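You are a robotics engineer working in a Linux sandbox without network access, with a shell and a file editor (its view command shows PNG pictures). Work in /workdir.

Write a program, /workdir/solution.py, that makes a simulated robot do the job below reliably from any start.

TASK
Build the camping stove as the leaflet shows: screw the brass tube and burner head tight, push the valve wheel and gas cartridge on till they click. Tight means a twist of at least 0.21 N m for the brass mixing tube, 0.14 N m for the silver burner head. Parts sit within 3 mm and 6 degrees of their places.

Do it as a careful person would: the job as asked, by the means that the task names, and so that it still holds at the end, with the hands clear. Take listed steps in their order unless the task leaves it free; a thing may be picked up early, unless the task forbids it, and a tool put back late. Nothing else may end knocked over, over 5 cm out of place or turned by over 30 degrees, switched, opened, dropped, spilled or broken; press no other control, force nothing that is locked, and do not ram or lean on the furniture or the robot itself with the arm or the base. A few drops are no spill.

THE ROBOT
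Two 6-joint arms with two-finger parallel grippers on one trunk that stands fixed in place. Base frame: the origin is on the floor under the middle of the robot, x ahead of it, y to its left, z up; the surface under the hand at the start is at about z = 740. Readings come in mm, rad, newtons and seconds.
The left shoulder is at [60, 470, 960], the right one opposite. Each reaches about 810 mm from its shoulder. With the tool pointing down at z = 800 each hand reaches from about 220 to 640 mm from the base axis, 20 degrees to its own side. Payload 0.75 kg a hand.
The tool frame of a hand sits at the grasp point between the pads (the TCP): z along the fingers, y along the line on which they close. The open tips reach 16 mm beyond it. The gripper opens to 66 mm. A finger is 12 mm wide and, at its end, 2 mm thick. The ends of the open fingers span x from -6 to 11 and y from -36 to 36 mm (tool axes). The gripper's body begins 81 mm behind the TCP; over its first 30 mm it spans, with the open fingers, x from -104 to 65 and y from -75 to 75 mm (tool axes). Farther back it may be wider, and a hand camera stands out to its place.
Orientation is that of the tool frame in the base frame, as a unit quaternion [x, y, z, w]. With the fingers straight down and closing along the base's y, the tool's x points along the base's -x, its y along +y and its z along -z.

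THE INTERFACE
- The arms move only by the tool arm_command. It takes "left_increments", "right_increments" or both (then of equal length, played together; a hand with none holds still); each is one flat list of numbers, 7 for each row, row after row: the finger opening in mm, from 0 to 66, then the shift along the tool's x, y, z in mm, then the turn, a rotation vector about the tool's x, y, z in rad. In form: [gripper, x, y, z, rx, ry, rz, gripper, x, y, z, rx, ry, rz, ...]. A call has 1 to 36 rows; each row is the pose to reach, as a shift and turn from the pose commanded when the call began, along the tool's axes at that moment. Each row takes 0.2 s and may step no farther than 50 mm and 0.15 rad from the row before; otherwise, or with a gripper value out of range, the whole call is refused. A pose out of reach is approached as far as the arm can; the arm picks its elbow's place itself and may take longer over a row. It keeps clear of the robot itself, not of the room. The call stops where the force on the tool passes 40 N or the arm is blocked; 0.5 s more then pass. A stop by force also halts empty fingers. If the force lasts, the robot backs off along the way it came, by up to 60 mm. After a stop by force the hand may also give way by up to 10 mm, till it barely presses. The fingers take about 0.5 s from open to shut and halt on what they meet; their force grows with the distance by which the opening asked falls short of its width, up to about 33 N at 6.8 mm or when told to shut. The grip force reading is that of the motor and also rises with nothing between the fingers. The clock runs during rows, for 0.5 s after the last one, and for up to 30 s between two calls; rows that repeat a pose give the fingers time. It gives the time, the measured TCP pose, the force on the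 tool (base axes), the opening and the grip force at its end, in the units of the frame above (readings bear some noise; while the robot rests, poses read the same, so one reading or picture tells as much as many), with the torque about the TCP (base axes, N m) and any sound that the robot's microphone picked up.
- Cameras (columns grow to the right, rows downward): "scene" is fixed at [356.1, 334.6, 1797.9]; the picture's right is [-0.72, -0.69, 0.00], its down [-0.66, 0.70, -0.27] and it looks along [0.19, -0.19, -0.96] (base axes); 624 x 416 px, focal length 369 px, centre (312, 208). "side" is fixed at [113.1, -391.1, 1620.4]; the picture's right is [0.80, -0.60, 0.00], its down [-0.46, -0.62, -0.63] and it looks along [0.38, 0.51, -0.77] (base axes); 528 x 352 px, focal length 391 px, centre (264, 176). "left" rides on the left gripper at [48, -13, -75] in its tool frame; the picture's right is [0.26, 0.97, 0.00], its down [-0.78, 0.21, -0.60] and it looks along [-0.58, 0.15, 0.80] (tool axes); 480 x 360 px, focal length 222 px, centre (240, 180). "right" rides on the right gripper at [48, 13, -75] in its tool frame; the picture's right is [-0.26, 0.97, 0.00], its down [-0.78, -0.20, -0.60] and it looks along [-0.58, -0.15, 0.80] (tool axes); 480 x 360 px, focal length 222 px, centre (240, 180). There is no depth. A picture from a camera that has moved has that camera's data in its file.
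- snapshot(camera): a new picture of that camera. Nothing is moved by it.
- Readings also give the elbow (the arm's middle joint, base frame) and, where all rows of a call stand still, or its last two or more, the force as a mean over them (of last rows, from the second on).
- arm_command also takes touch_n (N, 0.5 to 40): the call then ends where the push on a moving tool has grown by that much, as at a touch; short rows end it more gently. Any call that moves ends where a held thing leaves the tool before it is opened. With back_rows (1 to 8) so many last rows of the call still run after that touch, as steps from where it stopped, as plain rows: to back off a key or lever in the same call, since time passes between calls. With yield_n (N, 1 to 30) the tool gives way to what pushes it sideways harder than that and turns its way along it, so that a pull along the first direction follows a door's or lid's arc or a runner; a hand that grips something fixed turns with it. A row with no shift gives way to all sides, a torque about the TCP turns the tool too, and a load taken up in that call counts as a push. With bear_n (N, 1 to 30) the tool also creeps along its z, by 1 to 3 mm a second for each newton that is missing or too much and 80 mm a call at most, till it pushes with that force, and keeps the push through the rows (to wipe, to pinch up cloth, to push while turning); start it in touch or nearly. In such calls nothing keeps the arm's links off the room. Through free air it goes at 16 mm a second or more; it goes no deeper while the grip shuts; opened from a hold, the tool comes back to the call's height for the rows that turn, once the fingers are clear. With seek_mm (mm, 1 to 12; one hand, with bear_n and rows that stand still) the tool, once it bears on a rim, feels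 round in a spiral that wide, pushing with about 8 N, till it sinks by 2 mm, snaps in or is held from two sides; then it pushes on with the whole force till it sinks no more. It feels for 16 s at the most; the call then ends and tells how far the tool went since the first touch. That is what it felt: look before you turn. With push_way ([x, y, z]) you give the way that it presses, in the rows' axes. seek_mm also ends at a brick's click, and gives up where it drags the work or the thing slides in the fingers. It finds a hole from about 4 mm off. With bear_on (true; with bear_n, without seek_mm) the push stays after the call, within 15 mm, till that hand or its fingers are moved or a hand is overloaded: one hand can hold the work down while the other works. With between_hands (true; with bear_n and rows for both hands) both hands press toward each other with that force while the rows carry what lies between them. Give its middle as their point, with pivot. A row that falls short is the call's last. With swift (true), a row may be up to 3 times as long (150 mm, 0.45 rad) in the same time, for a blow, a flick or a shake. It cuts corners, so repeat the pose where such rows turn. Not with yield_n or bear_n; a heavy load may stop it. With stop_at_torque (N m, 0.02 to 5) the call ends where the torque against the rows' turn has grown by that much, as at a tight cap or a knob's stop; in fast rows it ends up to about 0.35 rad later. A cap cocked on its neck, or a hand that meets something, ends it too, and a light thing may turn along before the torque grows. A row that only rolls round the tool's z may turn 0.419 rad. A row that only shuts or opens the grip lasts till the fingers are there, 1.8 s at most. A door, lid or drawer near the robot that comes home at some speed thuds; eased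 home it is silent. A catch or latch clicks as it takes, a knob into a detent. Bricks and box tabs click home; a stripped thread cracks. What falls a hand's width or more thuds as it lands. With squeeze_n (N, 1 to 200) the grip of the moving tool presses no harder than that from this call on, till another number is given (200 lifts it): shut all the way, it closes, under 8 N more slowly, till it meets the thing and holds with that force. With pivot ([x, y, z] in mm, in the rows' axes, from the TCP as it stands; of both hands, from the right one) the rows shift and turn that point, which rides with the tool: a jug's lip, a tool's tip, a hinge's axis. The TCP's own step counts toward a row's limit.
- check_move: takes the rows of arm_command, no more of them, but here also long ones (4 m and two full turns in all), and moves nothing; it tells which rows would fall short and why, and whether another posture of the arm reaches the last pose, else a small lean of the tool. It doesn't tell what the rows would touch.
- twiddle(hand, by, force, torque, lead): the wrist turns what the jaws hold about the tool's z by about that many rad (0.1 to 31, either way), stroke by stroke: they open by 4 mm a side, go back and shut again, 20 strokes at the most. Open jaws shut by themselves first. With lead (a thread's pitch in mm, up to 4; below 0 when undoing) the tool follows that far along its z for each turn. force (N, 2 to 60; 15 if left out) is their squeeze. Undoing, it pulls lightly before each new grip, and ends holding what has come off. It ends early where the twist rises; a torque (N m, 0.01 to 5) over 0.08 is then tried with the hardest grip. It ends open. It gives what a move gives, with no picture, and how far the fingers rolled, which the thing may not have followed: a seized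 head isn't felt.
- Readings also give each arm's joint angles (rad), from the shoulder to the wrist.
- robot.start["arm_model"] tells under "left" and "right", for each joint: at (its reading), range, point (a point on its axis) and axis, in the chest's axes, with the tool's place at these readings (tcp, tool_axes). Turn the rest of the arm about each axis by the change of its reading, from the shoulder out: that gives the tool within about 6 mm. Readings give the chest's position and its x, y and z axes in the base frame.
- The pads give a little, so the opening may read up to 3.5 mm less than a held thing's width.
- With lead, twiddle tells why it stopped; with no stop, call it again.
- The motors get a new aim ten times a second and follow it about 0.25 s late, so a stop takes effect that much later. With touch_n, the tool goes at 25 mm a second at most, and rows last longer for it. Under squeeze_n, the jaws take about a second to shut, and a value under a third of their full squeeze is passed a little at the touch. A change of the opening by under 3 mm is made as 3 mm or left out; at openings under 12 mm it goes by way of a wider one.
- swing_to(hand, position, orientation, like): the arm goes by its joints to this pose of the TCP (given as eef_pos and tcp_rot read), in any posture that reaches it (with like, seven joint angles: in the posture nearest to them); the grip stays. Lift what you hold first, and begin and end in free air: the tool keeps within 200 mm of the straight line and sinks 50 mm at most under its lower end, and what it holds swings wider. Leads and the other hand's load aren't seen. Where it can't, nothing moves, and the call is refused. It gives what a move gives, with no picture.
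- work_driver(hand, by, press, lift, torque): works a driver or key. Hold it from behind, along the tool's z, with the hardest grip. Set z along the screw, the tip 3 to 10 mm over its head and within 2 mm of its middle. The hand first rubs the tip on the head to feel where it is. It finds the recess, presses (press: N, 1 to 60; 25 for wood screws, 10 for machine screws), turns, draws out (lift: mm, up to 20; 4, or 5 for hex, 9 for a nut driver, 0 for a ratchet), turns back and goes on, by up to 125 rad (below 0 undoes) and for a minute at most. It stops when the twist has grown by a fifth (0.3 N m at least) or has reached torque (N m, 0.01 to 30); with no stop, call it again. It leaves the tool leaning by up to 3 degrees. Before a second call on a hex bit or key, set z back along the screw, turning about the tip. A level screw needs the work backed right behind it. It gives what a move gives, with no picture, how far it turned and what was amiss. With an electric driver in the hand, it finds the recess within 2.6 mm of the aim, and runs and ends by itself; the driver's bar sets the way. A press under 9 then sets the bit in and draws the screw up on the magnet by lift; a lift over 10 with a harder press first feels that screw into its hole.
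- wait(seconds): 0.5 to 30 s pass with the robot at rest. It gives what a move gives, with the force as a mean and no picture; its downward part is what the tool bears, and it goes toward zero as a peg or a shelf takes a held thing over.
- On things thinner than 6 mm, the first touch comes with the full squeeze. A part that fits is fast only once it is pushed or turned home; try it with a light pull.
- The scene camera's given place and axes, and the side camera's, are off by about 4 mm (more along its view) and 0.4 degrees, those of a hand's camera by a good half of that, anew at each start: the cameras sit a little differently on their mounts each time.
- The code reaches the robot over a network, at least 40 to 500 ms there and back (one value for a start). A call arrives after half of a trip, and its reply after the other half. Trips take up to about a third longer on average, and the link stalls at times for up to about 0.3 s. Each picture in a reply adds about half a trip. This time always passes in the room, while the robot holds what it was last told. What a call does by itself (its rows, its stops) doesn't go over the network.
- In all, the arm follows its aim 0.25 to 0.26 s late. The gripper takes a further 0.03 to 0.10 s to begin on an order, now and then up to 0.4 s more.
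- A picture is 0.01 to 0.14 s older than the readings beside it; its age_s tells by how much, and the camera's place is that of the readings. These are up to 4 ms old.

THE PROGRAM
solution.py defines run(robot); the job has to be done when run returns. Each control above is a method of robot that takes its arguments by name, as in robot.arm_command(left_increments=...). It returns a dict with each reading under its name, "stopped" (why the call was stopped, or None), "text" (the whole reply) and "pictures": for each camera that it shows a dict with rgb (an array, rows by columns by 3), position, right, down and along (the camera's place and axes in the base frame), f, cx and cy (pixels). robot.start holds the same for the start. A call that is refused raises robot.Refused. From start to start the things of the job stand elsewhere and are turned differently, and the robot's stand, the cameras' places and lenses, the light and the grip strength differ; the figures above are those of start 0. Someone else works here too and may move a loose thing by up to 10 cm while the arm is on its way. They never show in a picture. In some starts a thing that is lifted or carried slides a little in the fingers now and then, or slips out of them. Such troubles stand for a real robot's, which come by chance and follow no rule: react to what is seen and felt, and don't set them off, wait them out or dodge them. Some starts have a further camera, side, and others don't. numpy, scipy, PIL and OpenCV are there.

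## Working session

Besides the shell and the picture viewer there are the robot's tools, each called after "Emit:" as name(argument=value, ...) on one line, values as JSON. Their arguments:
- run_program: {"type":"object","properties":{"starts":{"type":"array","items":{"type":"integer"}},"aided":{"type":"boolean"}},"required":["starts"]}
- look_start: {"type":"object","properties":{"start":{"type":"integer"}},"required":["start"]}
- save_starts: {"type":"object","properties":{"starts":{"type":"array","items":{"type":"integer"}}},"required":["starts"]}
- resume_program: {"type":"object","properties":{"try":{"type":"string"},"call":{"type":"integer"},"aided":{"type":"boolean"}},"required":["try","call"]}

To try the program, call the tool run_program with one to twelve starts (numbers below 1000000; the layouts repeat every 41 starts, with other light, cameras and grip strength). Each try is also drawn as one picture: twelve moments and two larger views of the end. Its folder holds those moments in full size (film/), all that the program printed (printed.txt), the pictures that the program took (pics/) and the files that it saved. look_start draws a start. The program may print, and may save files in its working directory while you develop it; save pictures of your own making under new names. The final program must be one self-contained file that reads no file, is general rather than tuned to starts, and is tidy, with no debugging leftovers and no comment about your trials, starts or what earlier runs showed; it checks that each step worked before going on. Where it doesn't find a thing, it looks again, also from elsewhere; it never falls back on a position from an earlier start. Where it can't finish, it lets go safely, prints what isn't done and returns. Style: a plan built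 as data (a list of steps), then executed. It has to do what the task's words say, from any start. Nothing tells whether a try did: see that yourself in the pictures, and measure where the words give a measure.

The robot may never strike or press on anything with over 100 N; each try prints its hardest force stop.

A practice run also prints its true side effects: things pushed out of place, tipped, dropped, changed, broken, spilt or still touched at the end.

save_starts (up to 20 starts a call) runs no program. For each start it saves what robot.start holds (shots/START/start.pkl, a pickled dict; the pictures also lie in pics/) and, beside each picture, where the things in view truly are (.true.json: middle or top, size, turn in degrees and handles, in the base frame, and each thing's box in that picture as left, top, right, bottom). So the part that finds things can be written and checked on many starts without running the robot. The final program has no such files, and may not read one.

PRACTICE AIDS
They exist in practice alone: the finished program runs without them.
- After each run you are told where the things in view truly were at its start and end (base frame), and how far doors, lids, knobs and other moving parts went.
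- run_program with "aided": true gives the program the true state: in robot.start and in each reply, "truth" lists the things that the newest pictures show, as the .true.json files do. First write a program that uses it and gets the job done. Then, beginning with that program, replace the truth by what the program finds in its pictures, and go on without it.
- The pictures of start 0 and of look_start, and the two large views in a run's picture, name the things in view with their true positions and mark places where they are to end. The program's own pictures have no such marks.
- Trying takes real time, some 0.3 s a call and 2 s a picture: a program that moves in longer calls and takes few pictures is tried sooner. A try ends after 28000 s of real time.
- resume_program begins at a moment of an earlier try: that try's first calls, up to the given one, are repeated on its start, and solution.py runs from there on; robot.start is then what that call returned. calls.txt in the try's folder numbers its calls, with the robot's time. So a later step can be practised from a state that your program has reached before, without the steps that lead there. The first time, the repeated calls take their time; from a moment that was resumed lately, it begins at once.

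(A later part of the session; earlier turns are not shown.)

```bash
cd /workdir; cat src/i_skill.py
```

```text
# ---------------------------------------------------------------- taking and carrying
STAGE = np.array([350.0, 0, 930])  # where one hand shows a part to the other, in the base frame


class Carrier:
    """Takes parts, passes them on and sets them down."""

    def __init__(self, robot):
        self.robot, self.bench = robot, Bench(robot)
        self.things, self.planner, self.finder = self.bench.things, Planner(self.bench), Finder(self.bench)

    def hover(self, arm, T, near=None):
        """Takes a hand through free air to a pose, in a posture like near."""
        if arm.held and arm.held.shape is CARTRIDGE:
            arm.haul()
        q = arm.solve(T, near)
        try:
            if q is None:
                raise Trouble(f"the {arm.side} hand can't reach that far")
            self.bench.travel(arm, q)
        except Trouble:
            self.planner.awkward += [(arm, near)] * (near is not None)
            raise

    def pick(self, thing, way):
        """Takes a part in the planned way: from where it stands, or from the other hand."""
        arm, giver, out = way.arm, thing.holder, way_out(thing)
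        if giver is arm:
            return
        self.seize(thing, way)
        if giver:
            self.withdraw(giver, SORTS[thing.shape].opening)
            self.bench.park(giver)
        elif SORTS[thing.shape].flat:  # straight out from between its neighbours
            arm.glide(pose(3 * out) @ arm.tool(), partly=True, pace=0.4, free=False)
        elif thing.shape is not CARTRIDGE or arm.chain.stretch(arm.chain.tool(arm.q)) < 545:
            arm.glide(pose(out) @ arm.tool(), pace=0.4, free=False)
        NOTE("lifted", thing.T[2, 3], arm.gap)

    def seize(self, thing, way):
        """Shuts a hand on a part."""
        arm, bench, sort, giver = way.arm, self.bench, SORTS[thing.shape], thing.holder
        thing.relabel(way.turn)
        if not giver:
            bench.park(bench.other(arm))
        arm.opening = sort.opening
        self.hover(arm, thing.T @ way.grasp @ shift(z=-45), way.q)
        for back in (12, 0) if sort.flat else (20, 8, 0):
            picture = bench.look(arm)
            # A plate shows only its edge from here; the fingers will set it straight.
            if not sort.flat and not bench.measure(arm, picture, thing, sort.doubt, least=0.35):
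                thing.lose()
                raise Trouble(f"the {thing.name} isn't where it was")
            arm.glide(thing.T @ way.grasp @ shift(z=-back), pace=0.5)
        arm.settle(thing.T @ way.grasp)
        arm.grip(0)
        NOTE("pick", arm.side, thing.name, "gap", arm.gap, "off", gap(thing.T @ way.grasp, arm.tool()) * [1, 1, 1, 57, 57, 57])
        arm.least_gap = max(0.25, sort.width - 4.5)
        if not arm.least_gap < arm.gap < sort.width + 2:
            if not giver:
                thing.lose()
            raise Trouble(f"the fingers shut to {arm.gap:.0f} mm on the {thing.name}")
        self.take(arm, thing)

    def take(self, arm, thing):
        """Notes that the hand holds a part, which the fingers have centred and set straight."""
        rest = inv(arm.tool()) @ thing.T
        held = put(inv(rest), PADS) * [SORTS[thing.shape].flat, 0, 1]
        at = put(rest, held) * [1, 0, 1]
        rest = pose(R=rot(np.cross(rest[:3, 1] * np.sign(rest[1, 1]), EY))) @ rest
        rest[:3, 3] += at - put(rest, held)
        thing.bearer, thing.rest, thing.misses, arm.held = arm, rest, [], thing
        thing.cov = self.in_hand(thing, 0.6, 0.8)

    def in_hand(self, thing, slide, swing):
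        """The doubt about a held part that may slide (mm) and swing (degrees) between the pads."""
        return carried(spread(slide, 0.2, slide, 0.3, swing, 0.3), pose(-PADS) @ thing.rest)

    def check_hold(self, arm, picture, slide=1.2):
        """Sees how the held part sits in the fingers: about as it did, or slid. A plate shows only its edge."""
        thing = arm.held
        doubts = [(0.3, 0.4)] if SORTS[thing.shape].flat else [(slide, 2.5), (4, 7)]
        self.bench.measure(arm, picture, thing, *[self.in_hand(thing, *doubt) for doubt in doubts], least=0.33)

    def show(self, thing):
        """Holds a plate up for the other hand's camera, which sees its face, and so how it sits in the fingers."""
        bench, arm = self.bench, thing.holder
        other, point = bench.other(arm), put(inv(arm.board), STAGE)
        tool = pose(point) @ turn(EZ, arm.bearing(point)) @ turn(EY, -0.75) @ DOWN @ shift(z=-25)
        self.hover(arm, tool @ turn(EZ, 0.55 * np.sign(other.chain.shoulder[1])))
        bench.look(arm)
        other.opening = 66.0
        self.hover(other, other.viewing(point, other.bearing(point), 0.65, 205, 140))
        picture, across = bench.look(other), spread(0.8, 0.8, 0.8, 0.4, 0.4, 0.4)
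        doubts = [thing.cov + self.in_hand(thing, slide, 2.5 * slide) for slide in (0.5, 1.5, 5)]
        fit = max((bench.fit(other, picture, thing, cov=doubt + 2 * across) for doubt in doubts), key=lambda fit: fit.merit)
        TRACE("shown", other, fit)
        if fit.support > 0.45:
            doubt = min(doubts, key=lambda d: fit.x @ np.linalg.solve(d + across, fit.x) + np.linalg.slogdet(d + across)[1])
            gain = doubt @ np.linalg.inv(doubt + across + fit.cov)
            NOTE("  shown", [d is doubt for d in doubts].index(True), gain @ fit.x * [1, 1, 1, 57, 57, 57])
            thing.rest, thing.cov = thing.rest @ nudge(gain @ fit.x), doubt - gain @ doubt
            if doubt is not doubts[0]:
                thing.misses = []
        bench.park(other)

    def withdraw(self, arm, opening):
        """Opens the hand and backs it away; off the cartridge, which it barely clears, squarely and in short steps."""
        arm.held, before = None, arm.gap
        arm.relax()
        arm.grip(opening)
        PEEK(self, arm, "open")
        tool = arm.tool()
        if before > 62 and self.things["cartridge"].shape.distance(put(inv(self.things["cartridge"].T), tool[None, :3, 3]), 5) < 5:
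            axis = self.things["cartridge"].T[:3, 2]
            away, start = unit(axis * (axis @ tool[:3, 2]) - tool[:3, 2]), tool
            for far in range(3, 31, 3):
                tool = pose(away * far) @ start
                arm.settle(tool, slack=(1.5, 0.4, 1.5), tries=3)
                NOTE("  step", far, gap(tool, arm.tool()) * [1, 1, 1, 57, 57, 57], arm.heard)
                PEEK(self, arm, far) if far % 9 == 0 else None
        arm.glide(tool @ shift(z=-45), partly=True, pace=0.5, free=False)

    def let_go(self, thing, bearer, cov, T):
        arm = thing.holder
        thing.lay(bearer, cov, T)
        self.withdraw(arm, SORTS[thing.shape].opening)

    def set_down(self, thing, way):
        """Stands the held part on the board."""
        arm = way.arm
        self.hover(arm, pose(LIFT) @ way.T @ inv(thing.rest), way.q)
        self.check_hold(arm, self.bench.look(arm))
        arm.glide(shift(z=5) @ way.T @ inv(thing.rest), pace=0.5)
        for depth in (3, 6, 9):
            arm.glide(shift(z=-depth) @ way.T @ inv(thing.rest), pace=0.25, free=False)
            if thing.T[2, 3] - way.T[2, 3] > 2 - depth:
                break
        NOTE("set down", thing.name, gap(way.T, thing.T))
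        if thing.T[2, 3] - way.T[2, 3] > 6 and not SORTS[thing.shape].flat:
            self.planner.blocked.append((way.T[:3, 3], 90))
            raise Trouble(f"the {thing.name} doesn't come down on the board")
        self.let_go(thing, None, spread(2, 2, 0.2, 0.2, 0.2, 2), pose([*thing.T[:2, 3], way.T[2, 3]], way.T[:3, :3]))

    def pass_on(self, thing, giving, taking):
        """Hands a part from one hand to the other."""
        self.hover(giving.arm, giving.T @ inv(thing.rest), giving.q)
        self.check_hold(giving.arm, self.bench.look(giving.arm))
        self.pick(thing, taking)

    def fetch(self, thing, seat):
        """Gets a part into a hand that can bring it to its seat; gives the way to hold it there."""
        planner, flat = self.planner, SORTS[thing.shape].flat
        sets = planner.options(thing, seat.T, seat.out)
        for way in sets.values():
            way.cost += 2.5 * (flat and blind(way.grasp))
        for patience in (3, 50, 50, 50, 50):
            if flat and thing.holder:
                self.show(thing)
            takes = planner.takes(thing)
            if not takes or not sets:
                break
            cost, take, way = planner.direct(takes, planner.carries(thing, seat.T, seat.out) if thing.holder else sets)
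            if cost > patience + easiest(takes) + easiest(sets):
                relay, first, stop = (planner.meeting if flat else planner.halt)(thing, takes, sets)
                NOTE("relay", relay, "direct", cost)
                if relay + 1 < cost:
                    self.pick(thing, first)
                    if flat:
                        self.pass_on(thing, *stop)
                    else:
                        self.set_down(thing, stop)
                    continue
            if not take:
                break
            NOTE("direct", cost, "stretch", way.arm.chain.stretch(way.arm.chain.tool(way.q)), "tilt", np.arccos(-way.grasp[2, 2]) / DEG, "lean", way.lean[0, 2] / DEG)
            if thing.holder:
                return way
            self.pick(thing, take)
        raise Trouble(f"no hand can bring the {thing.name} to its place")


# ---------------------------------------------------------------- fitting parts together
NESTED = spread(0.7, 0.7, 0.4, 0.15, 0.15, 0.5)
JOLTED = spread(2, 2, 2, 2.5, 1, 1.5)


class Seat:
    """Where a part belongs on its bearer. It meets the rim that high (mm along z), and is inside below that.

    coaxing lists the moves that lead it over the rim: to a depth (with a turn), or with a force.
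    """

    def __init__(self, bearer, rest, rim, inside, coaxing):
        self.bearer, self.rest, self.rim, self.inside, self.coaxing = bearer, rest, rim, inside, coaxing
        self.lift, self.lean, self.down = LIFT * (1 - self.T[2, 2]), np.eye(4), 0.0
        self.out = self.T[:3, 2] * (rim + 8) + self.lift

    @property
    def T(self):
        return self.bearer.T @ self.rest

    def at(self, spot, height, angle=0.0):
        """The pose of a part on its way in: at a spot beside the axis, at a height, turned by an angle."""
        return self.T @ shift(*spot, height) @ turn(EZ, angle) @ self.lean

    def contains(self, thing, reach=None):
        return np.linalg.norm(gap(self.T, thing.T)[:3]) < (reach or self.rim)

    def holds(self, off, lenience):
        """Whether a part that is off its seat by this shift and turn counts as sitting right.

        A plate has the play to lean by about 5 degrees, across or along its plane; both at once are too much.
        """
        lean = np.abs(off[3:5]) / DEG
        return (np.abs(off[:3]) < lenience * np.array([2.5, 2.5, 2.0])).all() and lean.max() < 7.5 * lenience \
            and np.hypot(*lean.clip(0, 5.3)) < 4.6 + 1.4 * lenience


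class Fitter(Carrier):
    """Leads parts into their seats and brings them home."""

    def sight(self, arm, seat):
        """Looks where the stove is; gives the picture."""
        bench = self.bench
        picture = bench.look(arm)
        bench.measure(arm, picture, self.things["body"], NESTED, JOLTED, least=0.4)
        if seat.bearer.shape is DISH:
            bench.measure(arm, picture, seat.bearer, spread(0.2, 0.2, 0.1, 0.1, 0.1, 0.5), least=0.4)
        return picture

    def toward(self, thing, seat, aim, height, angle=0.0, **options):
        """Brings the held part to a spot beside its seat's axis; gives where it is then."""
        thing.holder.glide(seat.at(aim, height, angle) @ inv(thing.rest), partly=True, **options)
        NOTE("  toward", aim, height, "->", gap(seat.T, thing.T) * [1, 1, 1, 57, 57, 57], thing.holder.reading("wrist_force"))
        return gap(seat.T, thing.T)[:3]

    def push(self, thing, seat, force):
        """Pushes the held part along its seat's axis with a force; gives where it is then.

        A level part is held down as well, the more so if it rises, lest it prise the stove up.
        """
        arm, at, level = thing.holder, gap(seat.T, thing.T), 1 - seat.T[2, 2]
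        q = arm.solve(seat.at(at[:2] / 2, at[2] - 1) @ inv(thing.rest), arm.q)
        point = put(thing.rest, put(inv(thing.rest), PADS) * EZ)
        seat.down = np.clip(seat.down + 0.8 * (at[1] - 1.2), 3, 14) * (level > 0.5)
        arm.bear(arm.q if q is None else q, -force * seat.T[:3, 2] - seat.down * EZ, point)
        NOTE("  push", force, seat.down, "->", gap(seat.T, thing.T) * [1, 1, 1, 57, 57, 57], arm.reading("wrist_force"), arm.reading("moment"))
        return gap(seat.T, thing.T)[:3]

    def gate(self, thing, way, seat):
        """The tool's pose from which the held part goes straight toward its seat; as far out as is easy."""
        arm = way.arm
        for far in (60, 45, 30, 16):
            T = pose(seat.lift) @ seat.at((0, 0), seat.rim + far) @ inv(thing.rest)
            q = arm.solve(T, way.q)
            if q is not None and self.planner.strain(arm, q) < self.planner.strain(arm, way.q) + 1 \
                    and self.bench.clearance(arm, q, load=(thing.shape, thing.rest)) > 7:
                break
        return T

    def likeliest(self, thing):
        """Where the seat's axis most likely lies, given the spots at which the part has stood on the rim."""
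        spots, play = lattice((-6, 6), (-6, 6), 0, 0.25)[..., :2], np.array([1.7 if SORTS[thing.shape].flat else 1.2, 1.2])
        odds = (1 + ((spots / play) ** 2).sum(2)) ** -2
        for at in thing.misses:
            odds *= 1 - 0.65 * np.exp(-(((spots - at) / play) ** 4).sum(2))
        return spots.reshape(-1, 2)[cv2.GaussianBlur(odds, (0, 0), 3.5).argmax()]

    def insert(self, thing, way, seat):
        """Leads the held part into its seat. Where it stands on the rim, the next likeliest spot is tried."""
        arm, flat, drift = way.arm, SORTS[thing.shape].flat, np.zeros(2)
        thing.relabel(inv(way.turn))
        seat.lean = way.lean
        self.hover(arm, self.gate(thing, way, seat), way.q)
        self.check_hold(arm, self.sight(arm, seat))
        self.toward(thing, seat, drift, seat.rim + 10, pace=0.4)
        for n in range(2 if flat else 8):
            aim, stops = self.likeliest(thing), []
            self.toward(thing, seat, aim - drift, seat.rim + 5, pace=0.3)
            self.check_hold(arm, self.sight(arm, seat), 0.4 if n else 1.2)
            arm.settle(seat.at(aim - drift, seat.rim + 3), thing.rest, slack=(0.6, 0.45, 1.5))
            NOTE("  try", n, aim, drift, gap(seat.T, thing.T)[:3])
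            for kind, amount, angle in seat.coaxing:
                if kind == "depth":
                    stops.append(self.toward(thing, seat, aim - drift, seat.rim - amount, angle, pace=0.2, free=False))
                else:
                    stops.append(self.push(thing, seat, amount))
                if stops[-1][2] < seat.inside:
                    # A plate may have gone down beside its socket.
                    if not flat or abs(stops[-1][1]) < 2.7:
                        return
                    break
            thing.misses += [at[:2] for at in stops]
            drift = (drift + 0.4 * (stops[0][:2] - aim).clip(-2, 2)).clip(-2, 2)
            arm.relax()
            self.toward(thing, seat, stops[0][:2] / (1 + flat), seat.rim + 11, pace=0.4, free=False)
            if flat and abs(stops[-1][2] - seat.rim) > 2.5:  # it has moved in the fingers
                break
        raise Trouble(f"the {thing.name} doesn't go into its seat")

    def hold(self, thing):
        """Sees to it that a hand holds a part where it is."""
        if not thing.holder:
            ways = self.planner.options(thing, thing.T, 0 * LIFT).values()
            if not ways:
                raise Trouble(f"no hand gets at the {thing.name}")
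            way = min(ways, key=lambda way: way.cost)
            self.seize(thing, way)
            thing.relabel(inv(way.turn))
            self.bench.listen()

    def leave(self, thing, seat):
        """Lets go of a part in its seat, and sees that it stays there; if in doubt, from other sides too."""
        arm = thing.holder
        self.let_go(thing, seat.bearer, SORTS[thing.shape].doubt, seat.T)
        found = [self.seat_fit(arm, self.sight(arm, seat), thing, seat)]
        if found[0] is None or not seat.holds(found[0], 1.5):
            found = self.look_round(arm, {thing: seat})[thing]
        if not self.judge(thing, seat, found):
            raise Trouble(f"the {thing.name} doesn't sit right")

    def seat_fit(self, arm, picture, thing, seat):
        """How far a part is off its seat by a picture, or None; a plate has the play to lean to either side."""
        pivot, flat = shift(z=4), SORTS[thing.shape].flat
        doubt = carried(spread(0.6, 0.4, 1 if flat else 2.5, 1.5, 4, 1.0), inv(pivot))
        fits = [self.bench.fit(arm, picture, thing, seat.T @ pivot @ turn(EX, lean * DEG) @ inv(pivot), doubt)
                for lean in ((-4.5, 0, 4.5) if flat else (0,))]
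        fit = max(fits, key=lambda fit: fit.support)
        TRACE(thing.name, arm, fit)
        NOTE("seated", thing.name, gap(seat.T, arm.camera() @ fit.T) * [1, 1, 1, 57, 57, 57], np.sqrt(np.diag(fit.cov)[[2, 4]]) * [1, 57], fit.support)
        return gap(seat.T, arm.camera() @ fit.T) if fit.support > 0.42 and fit.count > 20 else None

    def look_round(self, arm, seats):
        """Looks at some parts in their seats from above and from two sides; gives what each view tells of each."""
        bench, found = self.bench, {thing: [] for thing in seats}
        point = np.mean([seat.T[:3, 3] for seat in seats.values()], 0) + [0, 0, 30]
        bench.park(bench.other(arm))
        arm.opening = 66.0
        for heading, tilt in ((0.8, 0.2), (0, -0.4), (-0.8, 0.2)):
            if bench.visit(arm, point, heading, tilt, 190):
                picture = self.sight(arm, next(iter(seats.values())))
                for thing, seat in seats.items():
                    found[thing].append(self.seat_fit(arm, picture, thing, seat))
        return found

    def judge(self, thing, seat, found):
        """Notes where a part is by some views, and tells whether it sits right."""
        seen = [off for off in found if off is not None]
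        if not seen:
            thing.lose()
            return False
        off = np.median(seen, 0)
        thing.lay(seat.bearer, spread(0.4, 0.4, 0.4, 1, 1, 0.5), seat.T @ nudge(off))
        NOTE("judged", thing.name, off * [1, 1, 1, 57, 57, 57], len(seen))
        return seat.holds(off, 1 if len(seen) > 1 else 1.5)

    def lay_in(self, thing, seat):
        """Lets a part down to the floor of its seat, and sets it straight there."""
        self.hold(thing)
        if SORTS[thing.shape].flat:
            for depth in (1, 3):
                if self.toward(thing, seat, gap(seat.T, thing.T)[:2] / 3, -depth, pace=0.2, free=False)[2] < 2:
                    break
        else:
            self.push(thing, seat, 5)
        self.leave(thing, seat)

    def screw_on(self, thing, seat, thread, twist, least):
        """Stands a part on its thread and screws it down, if possible to twist, and at least to least (N m)."""
        if thing.holder:
            self.push(thing, seat, 5)
            self.let_go(thing, seat.bearer, spread(0.3, 0.3, 1, 0.3, 0.3, 0.01), seat.T @ shift(z=thread))
        reached = self.screw(thing, seat, twist)
        NOTE("most", reached)
        if reached < least:
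            raise Trouble(f"the {thing.name} has only come to {reached:.2f} N m")
        thing.lay(seat.bearer, FIRM, seat.T)

    def swing(self, arm, axis, tool, start, end, **options):
        """Takes the tool round the z axis of a frame, between two angles from its pose tool."""
        q, path = arm.q, []
        for angle in np.linspace(start, end, int(abs(end - start) / 0.05) + 2)[1:]:
            q = arm.solve(axis @ turn(EZ, angle) @ inv(axis) @ tool, q)
            if q is None:
                break
            path.append(q)
        if path:
            arm.follow(path, **options)

    def twist(self, arm):
        """The twist that the hand puts on an upright part: the torque on its last joint, less the friction."""
        along = arm.chain.tool(arm.q)[:3, 2]
        torques = [arm.reading("moment") @ along]
        while abs(np.mean(torques)) > 0.15 + 0.025 * len(torques) and len(torques) < 6:
            arm.note(self.robot.wait(seconds=0.5))
            torques.append(arm.reading("moment") @ along)
        return (np.mean(torques) * np.sign(along[2]) - 0.04) / abs(along[2])

    def screw(self, thing, seat, goal):
        """Turns a part that stands on its thread, stroke by stroke, till the twist is goal; gives the most that it was."""
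        sort, bench = SORTS[thing.shape], self.bench
        _, way, span = self.planner.stroke(thing)
        if way is None:
            raise Trouble(f"no hand can turn the {thing.name}")
        arm, most, spent = way.arm, 0.0, 0.0
        NOTE("stroke", arm.side, span, "tilt", np.arccos(-way.grasp[2, 2]) / DEG, way.q)
        bench.park(bench.other(arm))
        arm.opening = sort.opening
        self.hover(arm, way.T @ way.grasp @ shift(z=-15), way.q)
        for _ in range(int(45 / span)):
            if not bench.measure(arm, self.sight(arm, seat), thing, spread(0.2, 0.2, 1, 0.3, 0.3, 0.01), least=0.33):
                thing.lose()
                raise Trouble(f"the {thing.name} isn't on its thread")
            height, axis = gap(seat.T, thing.T)[2], pose(thing.T[:3, 3])
            tool = axis @ way.turn @ way.grasp
            arm.glide(tool, pace=0.4)
            arm.settle(tool)
            arm.grip(0)
            angle = twist = 0.0
            while angle < span and most < goal:
                step = min(1.0 if height > 3 else 0.15 if twist > 0.09 else 0.35, span - angle + 1e-6)
                self.swing(arm, axis, shift(z=-3 if height > 1.5 else -1) @ tool, -angle, -angle - step, pace=0.6, free=False)
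                angle, twist = angle + step, self.twist(arm)
                NOTE("   turn", angle, "h", height, "twist", twist, "lag", (arm.aim - arm.q - arm.lag[:, 0])[5] * 1e3, gap(axis @ turn(EZ, -angle) @ inv(axis) @ tool, arm.tool())[:3], arm.reading("wrist_force"))
                spent += step * (twist > 0.12)
                if height < 2.8 or spent > 1.5:
                    most = max(most, twist)
            arm.relax()
            arm.grip(sort.opening)
            if most >= goal or spent > 3:
                break
            self.swing(arm, axis, shift(z=1) @ tool, -angle, 0)
        self.withdraw(arm, sort.opening)
        return most

    def click_on(self, thing, seat):
        """Leaves the wheel on its stem and pushes it home."""
        if thing.holder:
            self.toward(thing, seat, (0, 0), -1, pace=0.2, free=False)
            self.let_go(thing, seat.bearer, FIRM, seat.T)
        if not self.bench.snapped():
            self.thumb(thing, seat)
        if not self.bench.snapped():
            raise Trouble(f"the {thing.name} doesn't click")
        thing.lay(seat.bearer, FIRM, seat.T)
        self.bed(seat)

    def thumb(self, thing, seat):
        """Pushes on the wheel's top with shut fingers till it snaps.

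        The stove gives way till its gas socket rests on the board, and is eased back afterward.
        """
        way = min(self.planner.options(thing, thing.T, 0 * LIFT).values(), key=lambda way: way.cost, default=None)
        if way is None:
            raise Trouble(f"no hand can push the {thing.name}")
        arm, R, hinge = way.arm, (way.T @ way.grasp)[:3, :3], seat.bearer.T @ shift(0, -50, 4)
        tip = np.array([3.2 - np.clip(30 * R[2, 0], -5.7, 5.7), 0, 17])

        def touching(lean, depth):
            top = put(hinge @ turn(EX, lean * DEG) @ inv(hinge) @ thing.T, (0, 0, 16.85 - depth))
            return pose(top - R @ tip, R)

        self.bench.park(self.bench.other(arm))
        arm.opening = SORTS[thing.shape].opening
        self.hover(arm, touching(0, -25), way.q)
        if not self.bench.measure(arm, self.sight(arm, seat), thing, spread(0.5, 0.5, 1.5, 0.5, 0.5, 0.01), least=0.3):
            thing.lose()
            raise Trouble(f"the {thing.name} isn't on its stem")
        arm.grip(0)
        arm.glide(touching(0, -5), pace=0.4)
        arm.settle(touching(0, -5))
        with suppress(Stopped):
            for lean in (0, 3, 6, 9):
                arm.glide(touching(lean, 2), pace=0.2, free=False)
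            q = arm.q
            for force in range(12, 40, 3):
                if not self.bench.snapped():
                    arm.bear(q, rot(EX * 5 * DEG) @ -EZ * force, tip)
                    NOTE("  thumb", force, gap(arm.tool(q), arm.tool())[:3], arm.reading("wrist_force"))
        arm.relax()
        for lean, depth in ((6, -1), (3, -1), (0, -1), (0, -30)):
            arm.glide(touching(lean, depth), pace=0.2 if depth > -5 else 0.5, free=False)

    def bed(self, seat):
        """Sees that the stove has come down level in its nest; if it has stuck, presses on the dish's far side."""
        bench, arm, body = self.bench, self.bench.left, seat.bearer
        bench.park(bench.right)
        arm.opening = 66.0
        bench.visit(arm, np.array([0, 10, 30]), -0.4, 0.2, 200)
        bench.measure(arm, bench.look(arm), body, JOLTED, least=0.4)
        NOTE("bed", gap(np.eye(4), body.T) * [1, 1, 1, 57, 57, 57])
        if body.T[2, 1] > 1.3 * DEG:
            spot = put(body.T, (0, 46, 53))
            tools = (pinch(spot, -tilt * DEG, arm.bearing(spot)) for tilt in range(0, 41, 10))
            tool = min(tools, key=lambda T: self.planner.strain(arm, arm.solve(shift(z=-10) @ T)))
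            arm.opening = 0.0
            self.hover(arm, shift(z=30) @ tool)
            with suppress(Stopped):
                for height in (4, -8, -16):
                    arm.glide(shift(z=height) @ tool, pace=0.3, free=height > 0)
                    NOTE("  press", height, arm.tool()[:3, 3] - tool[:3, 3], arm.reading("wrist_force"))
            arm.relax()
            arm.glide(shift(z=30) @ tool, pace=0.4, free=False)
            raise Trouble("the stove had stuck aslant in its nest")

    def plug_in(self, thing, seat):
        """Pushes the cartridge till it snaps home, and lays it on the board."""
        again = not thing.holder
        self.hold(thing)
        with suppress(Stopped):
            for force in range(8, 39, 2):
                if self.bench.snapped() or self.push(thing, seat, force)[2] < -6:
                    break
        if not (again or self.bench.snapped()):
            raise Trouble(f"the {thing.name} doesn't click")
        PEEK(self, thing.holder, "snapped")
        for force in (3, 1):
            self.push(thing, seat, force)
        PEEK(self, thing.holder, "eased")
        self.leave(thing, seat)
```

```bash
cd /workdir; cat src/j_plan.py src/x_dev.py src/e19.py
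```

```text
# ---------------------------------------------------------------- the job
# Ways to coax a part over its seat's rim: (to a depth in mm, or with a force in N; amount; turn in rad).
STRAIGHT = [("depth", 6, 0), ("depth", 9, 0), ("force", 7, 0)]
GENTLE = [("depth", 6, 0), ("depth", 9, 0)]
TURNING = [("depth", 6, 0), ("depth", 9, -0.12), ("depth", 10, 0.12), ("depth", 10, 0), ("force", 14, 0)]
LEVEL = [("depth", 3, 0), ("force", 3, 0), ("force", 6, 0), ("force", 9, 0)]

# The leaflet's steps: the part, what bears it, its seat (pose, rim, inside, coaxing), and how it is brought home.
Step = namedtuple("Step", "part bearer seat finish options", defaults=[{}])
PLAN = [
    Step("dish", "body", (shift(z=38.44) @ turn(EZ, np.pi / 2), 10.8, 2.5, STRAIGHT), Fitter.lay_in),
    Step("tube", "body", (shift(z=50.44), 12.3, 6.5, TURNING), Fitter.screw_on, dict(thread=3.7, twist=0.26, least=0.16)),
    # The head sits on the tube, so its twist goes through the tube's thread, too.
    Step("head", "body", (shift(z=76.4), 9, 6.9, TURNING), Fitter.screw_on, dict(thread=5.5, twist=0.3, least=0.26)),
    Step("wheel", "body", (shift(0, -94.1, 52.6), 9.9, 6, TURNING), Fitter.click_on),
    *[Step(f"pot arm {k + 1}", "dish", (ARM_MOUTHS[j] @ shift(z=-11), 11, 6.3, GENTLE), Fitter.lay_in)
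      for k, j in enumerate((2, 0, 1))],
    *[Step(f"petal {k + 1}", "dish", (PETAL_MOUTHS[j] @ shift(z=-10), 10, 5.3, GENTLE), Fitter.lay_in)
      for k, j in enumerate((3, 2, 1, 0, 4, 5))],
    Step("cartridge", "body", (shift(0, -116.6, 33) @ turn(EX, np.pi / 2), 8.3, 6.2, LEVEL), Fitter.plug_in),
]


class Builder(Fitter):
    """Gets ready, carries out the steps, and deals with what goes wrong."""

    def prepare(self):
        bench = self.bench
        for arm in bench.arms:
            arm.begin()
        self.finder.find_board()
        self.finder.survey()
        for arm in (bench.right, bench.left):
            self.attempt(lambda: self.calibrate(arm))
        for thing in self.things.values():
            thing.landmark = thing.shape is BOARD
            if thing.shape in (PETAL, POT_ARM):
                thing.rest = pose(thing.rest[:3, 3])
        if bench.left.board[0, 3] > 490:
            first = self.finder.cameras[self.finder.fixed[0]]
            self.attempt(lambda: self.draw_near(first))
        for step in PLAN[1:4]:
            with suppress(Trouble):
                self.finder.locate(self.things[step.part])
        self.attempt(self.make_room, PLAN[0])

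    def calibrate(self, arm):
        """Looks at the stove and the racks from several sides, to learn how the readings err."""
        bench, seen = self.bench, 0
        bench.park(bench.other(arm))
        point = np.array([0, 50 if arm is bench.left else -30, 20])
        for heading, distance in ((0, 340), (1.0, 300), (-1.0, 290), (0, 230), (1.9, 260), (-1.9, 260), (-0.5, 200)):
            seen += bench.visit(arm, point, heading, 0.1, distance) and bench.look(arm).located
        if seen < 3:
            raise Trouble(f"the {arm.side} hand doesn't recognise the stove")

    def draw_near(self, first):
        """Swings a far board toward the robot by a rack, till the hands reach the stove's far side.

        first is where the scene camera was at first in the board's frame; the stove goes 44 mm.
        """
        bench, arm, camera = self.bench, self.bench.left, self.finder.fixed[0]
        tool, corner = pinch(ARM_RACKS[-1][:3, 3] + 5.5 * EZ, -0.6, -np.pi / 2), shift(165, -500)
        bench.park(bench.right)
        arm.opening = 44.0
        self.hover(arm, tool @ shift(z=-75))
        for back in (20, 0):
            bench.look(arm)
            arm.glide(tool @ shift(z=-back), pace=0.5)
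        arm.settle(tool)
        arm.grip(0)
        if not 22 < arm.gap < 30:
            raise Trouble("the fingers haven't got the board's rack")
        force, middle = 3.0, np.array([0, -34, 0])
        try:
            while force < 25:
                picture, now = self.finder.overview(camera, slid=4)
                left = 44.5 - np.linalg.norm(put(first @ inv(now), middle) - middle)
                NOTE("pull", force, left, gap(inv(first), inv(now)) * [1, 1, 1, 57, 57, 57], gap(tool, arm.tool()) * [1, 1, 1, 57, 57, 57], arm.reading("wrist_force"))
                before = arm.tool()[:3, 3]
                if left < 2 or np.linalg.norm(before - tool[:3, 3]) > 85:
                    break
                lever, start, step = before - corner[:3, 3], tool[:3, 3] - corner[:3, 3], min(8, 1.3 * left)
                angle = np.arctan2(np.cross(start, lever)[2], start @ lever) + step / np.linalg.norm(lever)
                q = arm.solve(corner @ turn(EZ, angle) @ inv(corner) @ tool, arm.q)
                if q is None:
                    break
                arm.bear(q, force * unit(np.cross(EZ, lever)) - 3 * EZ, PADS)
                force += 2.4 * (1 - np.linalg.norm(arm.tool()[:3, 3] - before) / step)
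            arm.relax()
            arm.grip(44)
        finally:
            picture, now = self.finder.overview(camera, slid=4)
            bench.shift_board(picture.given @ inv(now))
            self.finder.cameras = {camera: now}
            for hand in bench.arms:
                hand.unsettle(2)
        arm.glide(arm.tool() @ shift(z=-75), pace=0.5, free=False)

    def seat(self, step):
        return Seat(self.things[step.bearer], *step.seat)

    def move_aside(self, step, spot):
        """Stands a step's part elsewhere, well away from a spot."""
        planner, thing, seat = self.planner, self.things[step.part], self.seat(step)
        planner.blocked.append((spot, 125))
        _, take, stop = planner.halt(thing, planner.takes(thing), planner.options(thing, seat.T, seat.out))
        planner.blocked.pop()
        NOTE("aside", thing.name, _, stop and stop.T[:2, 3])
        if take:
            self.pick(thing, take)
            self.set_down(thing, stop)
        elif thing.holder:
            raise Trouble(f"there is nowhere to stand the {thing.name}")

    def make_room(self):
        """Moves small parts that the growing stove would bar the way to, or that lie where the dish changes hands."""
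        planner, dish, seat = self.planner, self.things["dish"], self.seat(PLAN[0])
        small, built = {self.things[step.part]: step for step in PLAN[1:4]}, {dish: seat.T}
        for thing, step in sorted(small.items(), key=lambda item: not item[0].holder):
            with self.bench.supposing(built):
                later = easiest(planner.takes(thing))
            if thing.holder or not thing.lost and later > min(easiest(planner.takes(thing)) + 3, 20):
                self.move_aside(step, np.zeros(3))
            built[thing] = self.seat(step).T
        sets, halt = planner.options(dish, seat.T, seat.out), planner.spots[0]
        for thing in sorted(small, key=lambda thing: np.linalg.norm(thing.spot - halt)):
            takes = planner.takes(dish)
            if not takes or thing.lost or planner.direct(takes, sets)[0] < 4 or planner.halt(dish, takes, sets)[0] < 15:
                break
            self.move_aside(small[thing], halt)

    def carry_out(self, step):
        thing, seat = self.things[step.part], self.seat(step)
        NOTE("STEP", step.part)
        reach = seat.inside if step.finish is Fitter.lay_in else seat.rim
        if thing.lost or not (SORTS[thing.shape].flat or thing.holder or seat.contains(thing)):
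            self.finder.locate(thing)
        if thing.holder or not seat.contains(thing, reach):
            way = self.fetch(thing, seat)
            self.bench.listen()
            self.insert(thing, way, seat)
        step.finish(self, thing, seat, **step.options)

    def review(self):
        """Looks over the parts that only stand in their sockets; gives the steps that have come undone."""
        NOTE("STEP", "review")
        steps = {self.things[step.part]: step for step in PLAN if step.bearer == "dish"}
        seats = {thing: self.seat(step) for thing, step in steps.items()}
        found = self.look_round(min(self.bench.arms, key=lambda arm: arm.distance(np.zeros(3))), seats)
        return [step for thing, step in steps.items() if not self.judge(thing, seats[thing], found[thing])]

    def attempt(self, action, step=None):
        """Does something, with several attempts if need be."""
        for more in reversed(range(7)):
            try:
                return action()
            except Trouble as trouble:
                NOTE("TROUBLE", trouble)
                if not more:
                    raise
                print(f"Trying again: {trouble}.")
                self.back_off(step)

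    def back_off(self, step):
        """Takes the hands out of the work; what is held stays held."""
        bench = self.bench
        for arm in sorted(bench.arms, key=lambda arm: arm.held is not None):
            with suppress(Trouble):
                if arm.held:
                    seat = self.seat(step)
                    out = seat.T[:3, 2] if seat.contains(arm.held, seat.rim + 20) else EZ
                    arm.relax()
                    arm.glide(pose(out * (50 if SORTS[arm.held.shape].flat else 25)) @ arm.tool(),
                              partly=True, pace=0.4, free=False)
                elif bench.clearance(arm, arm.q) < 15:
                    self.withdraw(arm, min(66, max(arm.opening, arm.gap + 18)))

    def clear_away(self):
        """Puts down what is still held and takes the hands away."""
        for arm in self.bench.arms:
            thing = arm.held
            for T in itertools.islice(self.planner.free_spots(thing), 30) if thing else ():
                for way in self.planner.carries(thing, T @ SORTS[thing.shape].rests[0], LIFT).values():
                    with suppress(Trouble):
                        self.set_down(thing, way)
                if not arm.held:
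                    break
            with suppress(Trouble):
                self.bench.park(arm)


def run(robot):
    builder, steps = Builder(robot), list(PLAN)
    try:
        builder.prepare()
        for _ in range(3):
            if steps:
                while steps:
                    builder.attempt(lambda: builder.carry_out(steps[0]), steps[0])
                    steps.pop(0)
                steps = builder.attempt(builder.review)
    except Trouble as trouble:
        print(f"Stopping: {trouble}.")
        builder.back_off(steps[0] if steps else None)
    builder.clear_away()
    print(f"Not done: {', '.join(step.part for step in steps)}." if steps else "The stove is built.")


import pickle, time, traceback, builtins
_NF=[]
def say(*a):
    if not _NF: _NF.append(open('notes.txt','w'))
    builtins.print(*a,file=_NF[0],flush=True)
LOG=[]; VERB=[1]; TAG=['']; BENCH=[None]; CLOCK=dict(calls=0.,pics=0.)
np.set_printoptions(precision=2,suppress=True,linewidth=170)
def TRACE(tag,arm,fit):
    say(f'  {arm.side[0] if arm else "-"} {tag} n{fit.count} sup{fit.support:.2f} z{fit.surprise:.1f}',np.r_[fit.x[:3],fit.x[3:]/DEG] if tag!='look' else (lambda g:np.r_[g[:3],g[3:]/DEG])(gap(inv(fit.start),inv(fit.T))),f'#{len(LOG)-hasattr(fit.picture,"rec")}')
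    p=fit.picture; B=BENCH[0]
    if not hasattr(p,'rec'):
        p.rec=dict(rgb=p.rgb,f=p.f,fits=[],tag=TAG[0],given=p.given,t=now(),side=None); LOG.append(p.rec)
    if arm: p.rec.update(side=arm.side,q=arm.q,gap=arm.gap,cam=arm.camera(),tool=arm.tool(),otool=B.other(arm).tool(),ogap=B.other(arm).gap,things={n:t.T for n,t in B.things.items()},error=arm.error)
    p.rec['fits'].append((tag,fit.T,fit.linear(*fit.visible())[0].astype(np.float32) if fit.count>0 else np.zeros((0,2)),fit.support))
def now(): return max(x.reply["time_s"] for x in BENCH[0].arms)
def NOTE(*a):
    if a[0]=='STEP': TAG[0]=a[1]; checkpoint(WORKER[0],a[1].replace(' ',''))
    say(f'[{now():.0f}]',*[np.round(x,2) if isinstance(x,float) else x for x in a])
def PEEK(W,arm,what):
    if TAG[0]!='cartridge': return
    B=W.bench; p=B.picture(arm.side); t=B.things['cartridge']; b=B.things['body']; seat=Seat(b,*PLAN[-1].seat)
    f=B.fit(arm,p,t,cov=spread(2,3,2,3,2,.01)); g=B.fit(arm,p,b,cov=spread(1,1,2,2,1,1)); TRACE('peek',arm,f); TRACE('peekbody',arm,g)
    NOTE('peek',what,'can',gap(seat.T,arm.camera()@f.T)[:5]*[1,1,1,57,57],'body',gap(np.eye(4),arm.camera()@g.T)*[1,1,1,57,57,57],'gap',arm.gap,arm.reading('gripper_force'),'tool',arm.tool()[:3,3])
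class Counted:
    def __init__(s,r): s._r=r; s.n=0; s.start=r.start; s.Refused=r.Refused
    def __getattr__(s,k):
        f=getattr(s._r,k)
        def g(*a,**kw):
            t=time.monotonic(); out=f(*a,**kw); s.n+=1; CLOCK['pics' if k=='snapshot' else 'calls']+=time.monotonic()-t
            o=[l for l in out.get('text','').split('\n') if not l.startswith(('left_','right_','chest','time')) and 'joints allow' not in l and 'stops so far' not in l and l.strip()] if k!='snapshot' else []
            if o: say(f'  !! call {s.n} {k} t={out.get("time_s")}',o)
            return out
        return g
def _ids(): return {k:v for k,v in globals().items() if isinstance(v,(Shape,type))}
DONE=set(); WORKER=[None]
def checkpoint(W,name):
    while name in DONE: name+='+'
    DONE.add(name); ids={id(v):k for k,v in _ids().items()}; ids[id(W.robot)]='ROBOT'
    class P(pickle.Pickler):
        def persistent_id(s,o): return ids.get(id(o))
    P(open(f'ck_{name}.pkl','wb')).dump((W,W.robot.n)); say('CHECKPOINT',name,'call',W.robot.n)
def resume(robot,run,name):
    import glob
    ids=_ids(); ids['ROBOT']=robot
    class U(pickle.Unpickler):
        def persistent_load(s,k): return ids[k]
    W,n=U(open(glob.glob(f'/workdir/runs/{run}*/ck_{name}.pkl')[0],'rb')).load(); robot.n=n; BENCH[0]=W.bench; WORKER[0]=W
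    return W
_init=Carrier.__init__
def _i(s,r): _init(s,r); BENCH[0]=s.bench; WORKER[0]=s
Carrier.__init__=_i
SENT=[]; _send=Arm.send
def _s(s,aims,**k):
    try: _send(s,aims,**k)
    finally: SENT.append(dict(tag=TAG[0],side=s.side,q=s.q,aim=aims[-1],F=s.reading('wrist_force'),M=s.reading('moment'),held=s.held and s.held.name,stop=s.reply['stopped'],t=s.reply['time_s'],hold=s.holding(s.q),band=s.lag[:,1].copy()))
Arm.send=_s
final_run=run
def run(robot):
    R=Counted(robot); t0=time.monotonic()
    try: main(R)
    except Exception as e: say(traceback.format_exc()); print('CRASH',repr(e)[:200])
    pickle.dump(LOG,open('log.pkl','wb')); pickle.dump(SENT,open('sent.pkl','wb'))
    say('real',time.monotonic()-t0,'cpu',time.process_time(),CLOCK,'calls',R.n,'pics',len(LOG))
def main(robot):
    Builder.make_room=lambda s:None
    loc=Finder.locate; Finder.locate=lambda s,t:None
    W=Builder(robot); B=W.bench; W.prepare(); Finder.locate=loc
    step=PLAN[-1]; th=W.things['cartridge']
    W.attempt(lambda:W.carry_out(step),step)
    for k in range(2):
        NOTE('AGAIN',k); seat=W.seat(step)
        def again():
            W.hold(th); arm=th.holder
            if k==1:
                try:
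                    for F in (8,14,18,22,26):
                        if W.push(th,seat,F)[1]>5: break
                    else:
                        q=arm.solve(seat.at((0,0),-1)@inv(th.rest),arm.q); g=arm.give(q,-34*seat.T[:3,2]-seat.down*EZ,PADS*0); aim=arm.holding(q)+g+g.clip(-arm.lag[:,1],arm.lag[:,1])
                        NOTE('shove',np.linalg.norm(gap(arm.chain.tool(arm.q),arm.chain.tool(aim))[:3]))
                        arm.send(arm.between(arm.aim,aim)); NOTE('shoved',gap(seat.T,th.T)*[1,1,1,57,57,57],arm.reading('wrist_force'))
                except Stopped as t: NOTE('EXP',t,gap(seat.T,th.T)*[1,1,1,57,57,57],arm.reading('wrist_force'))
                PEEK(W,arm,'hard')
            W.push(th,seat,3); W.push(th,seat,1); W.leave(th,seat)
        try: again()
        except Trouble as t: NOTE('TROUBLE',t); break
```

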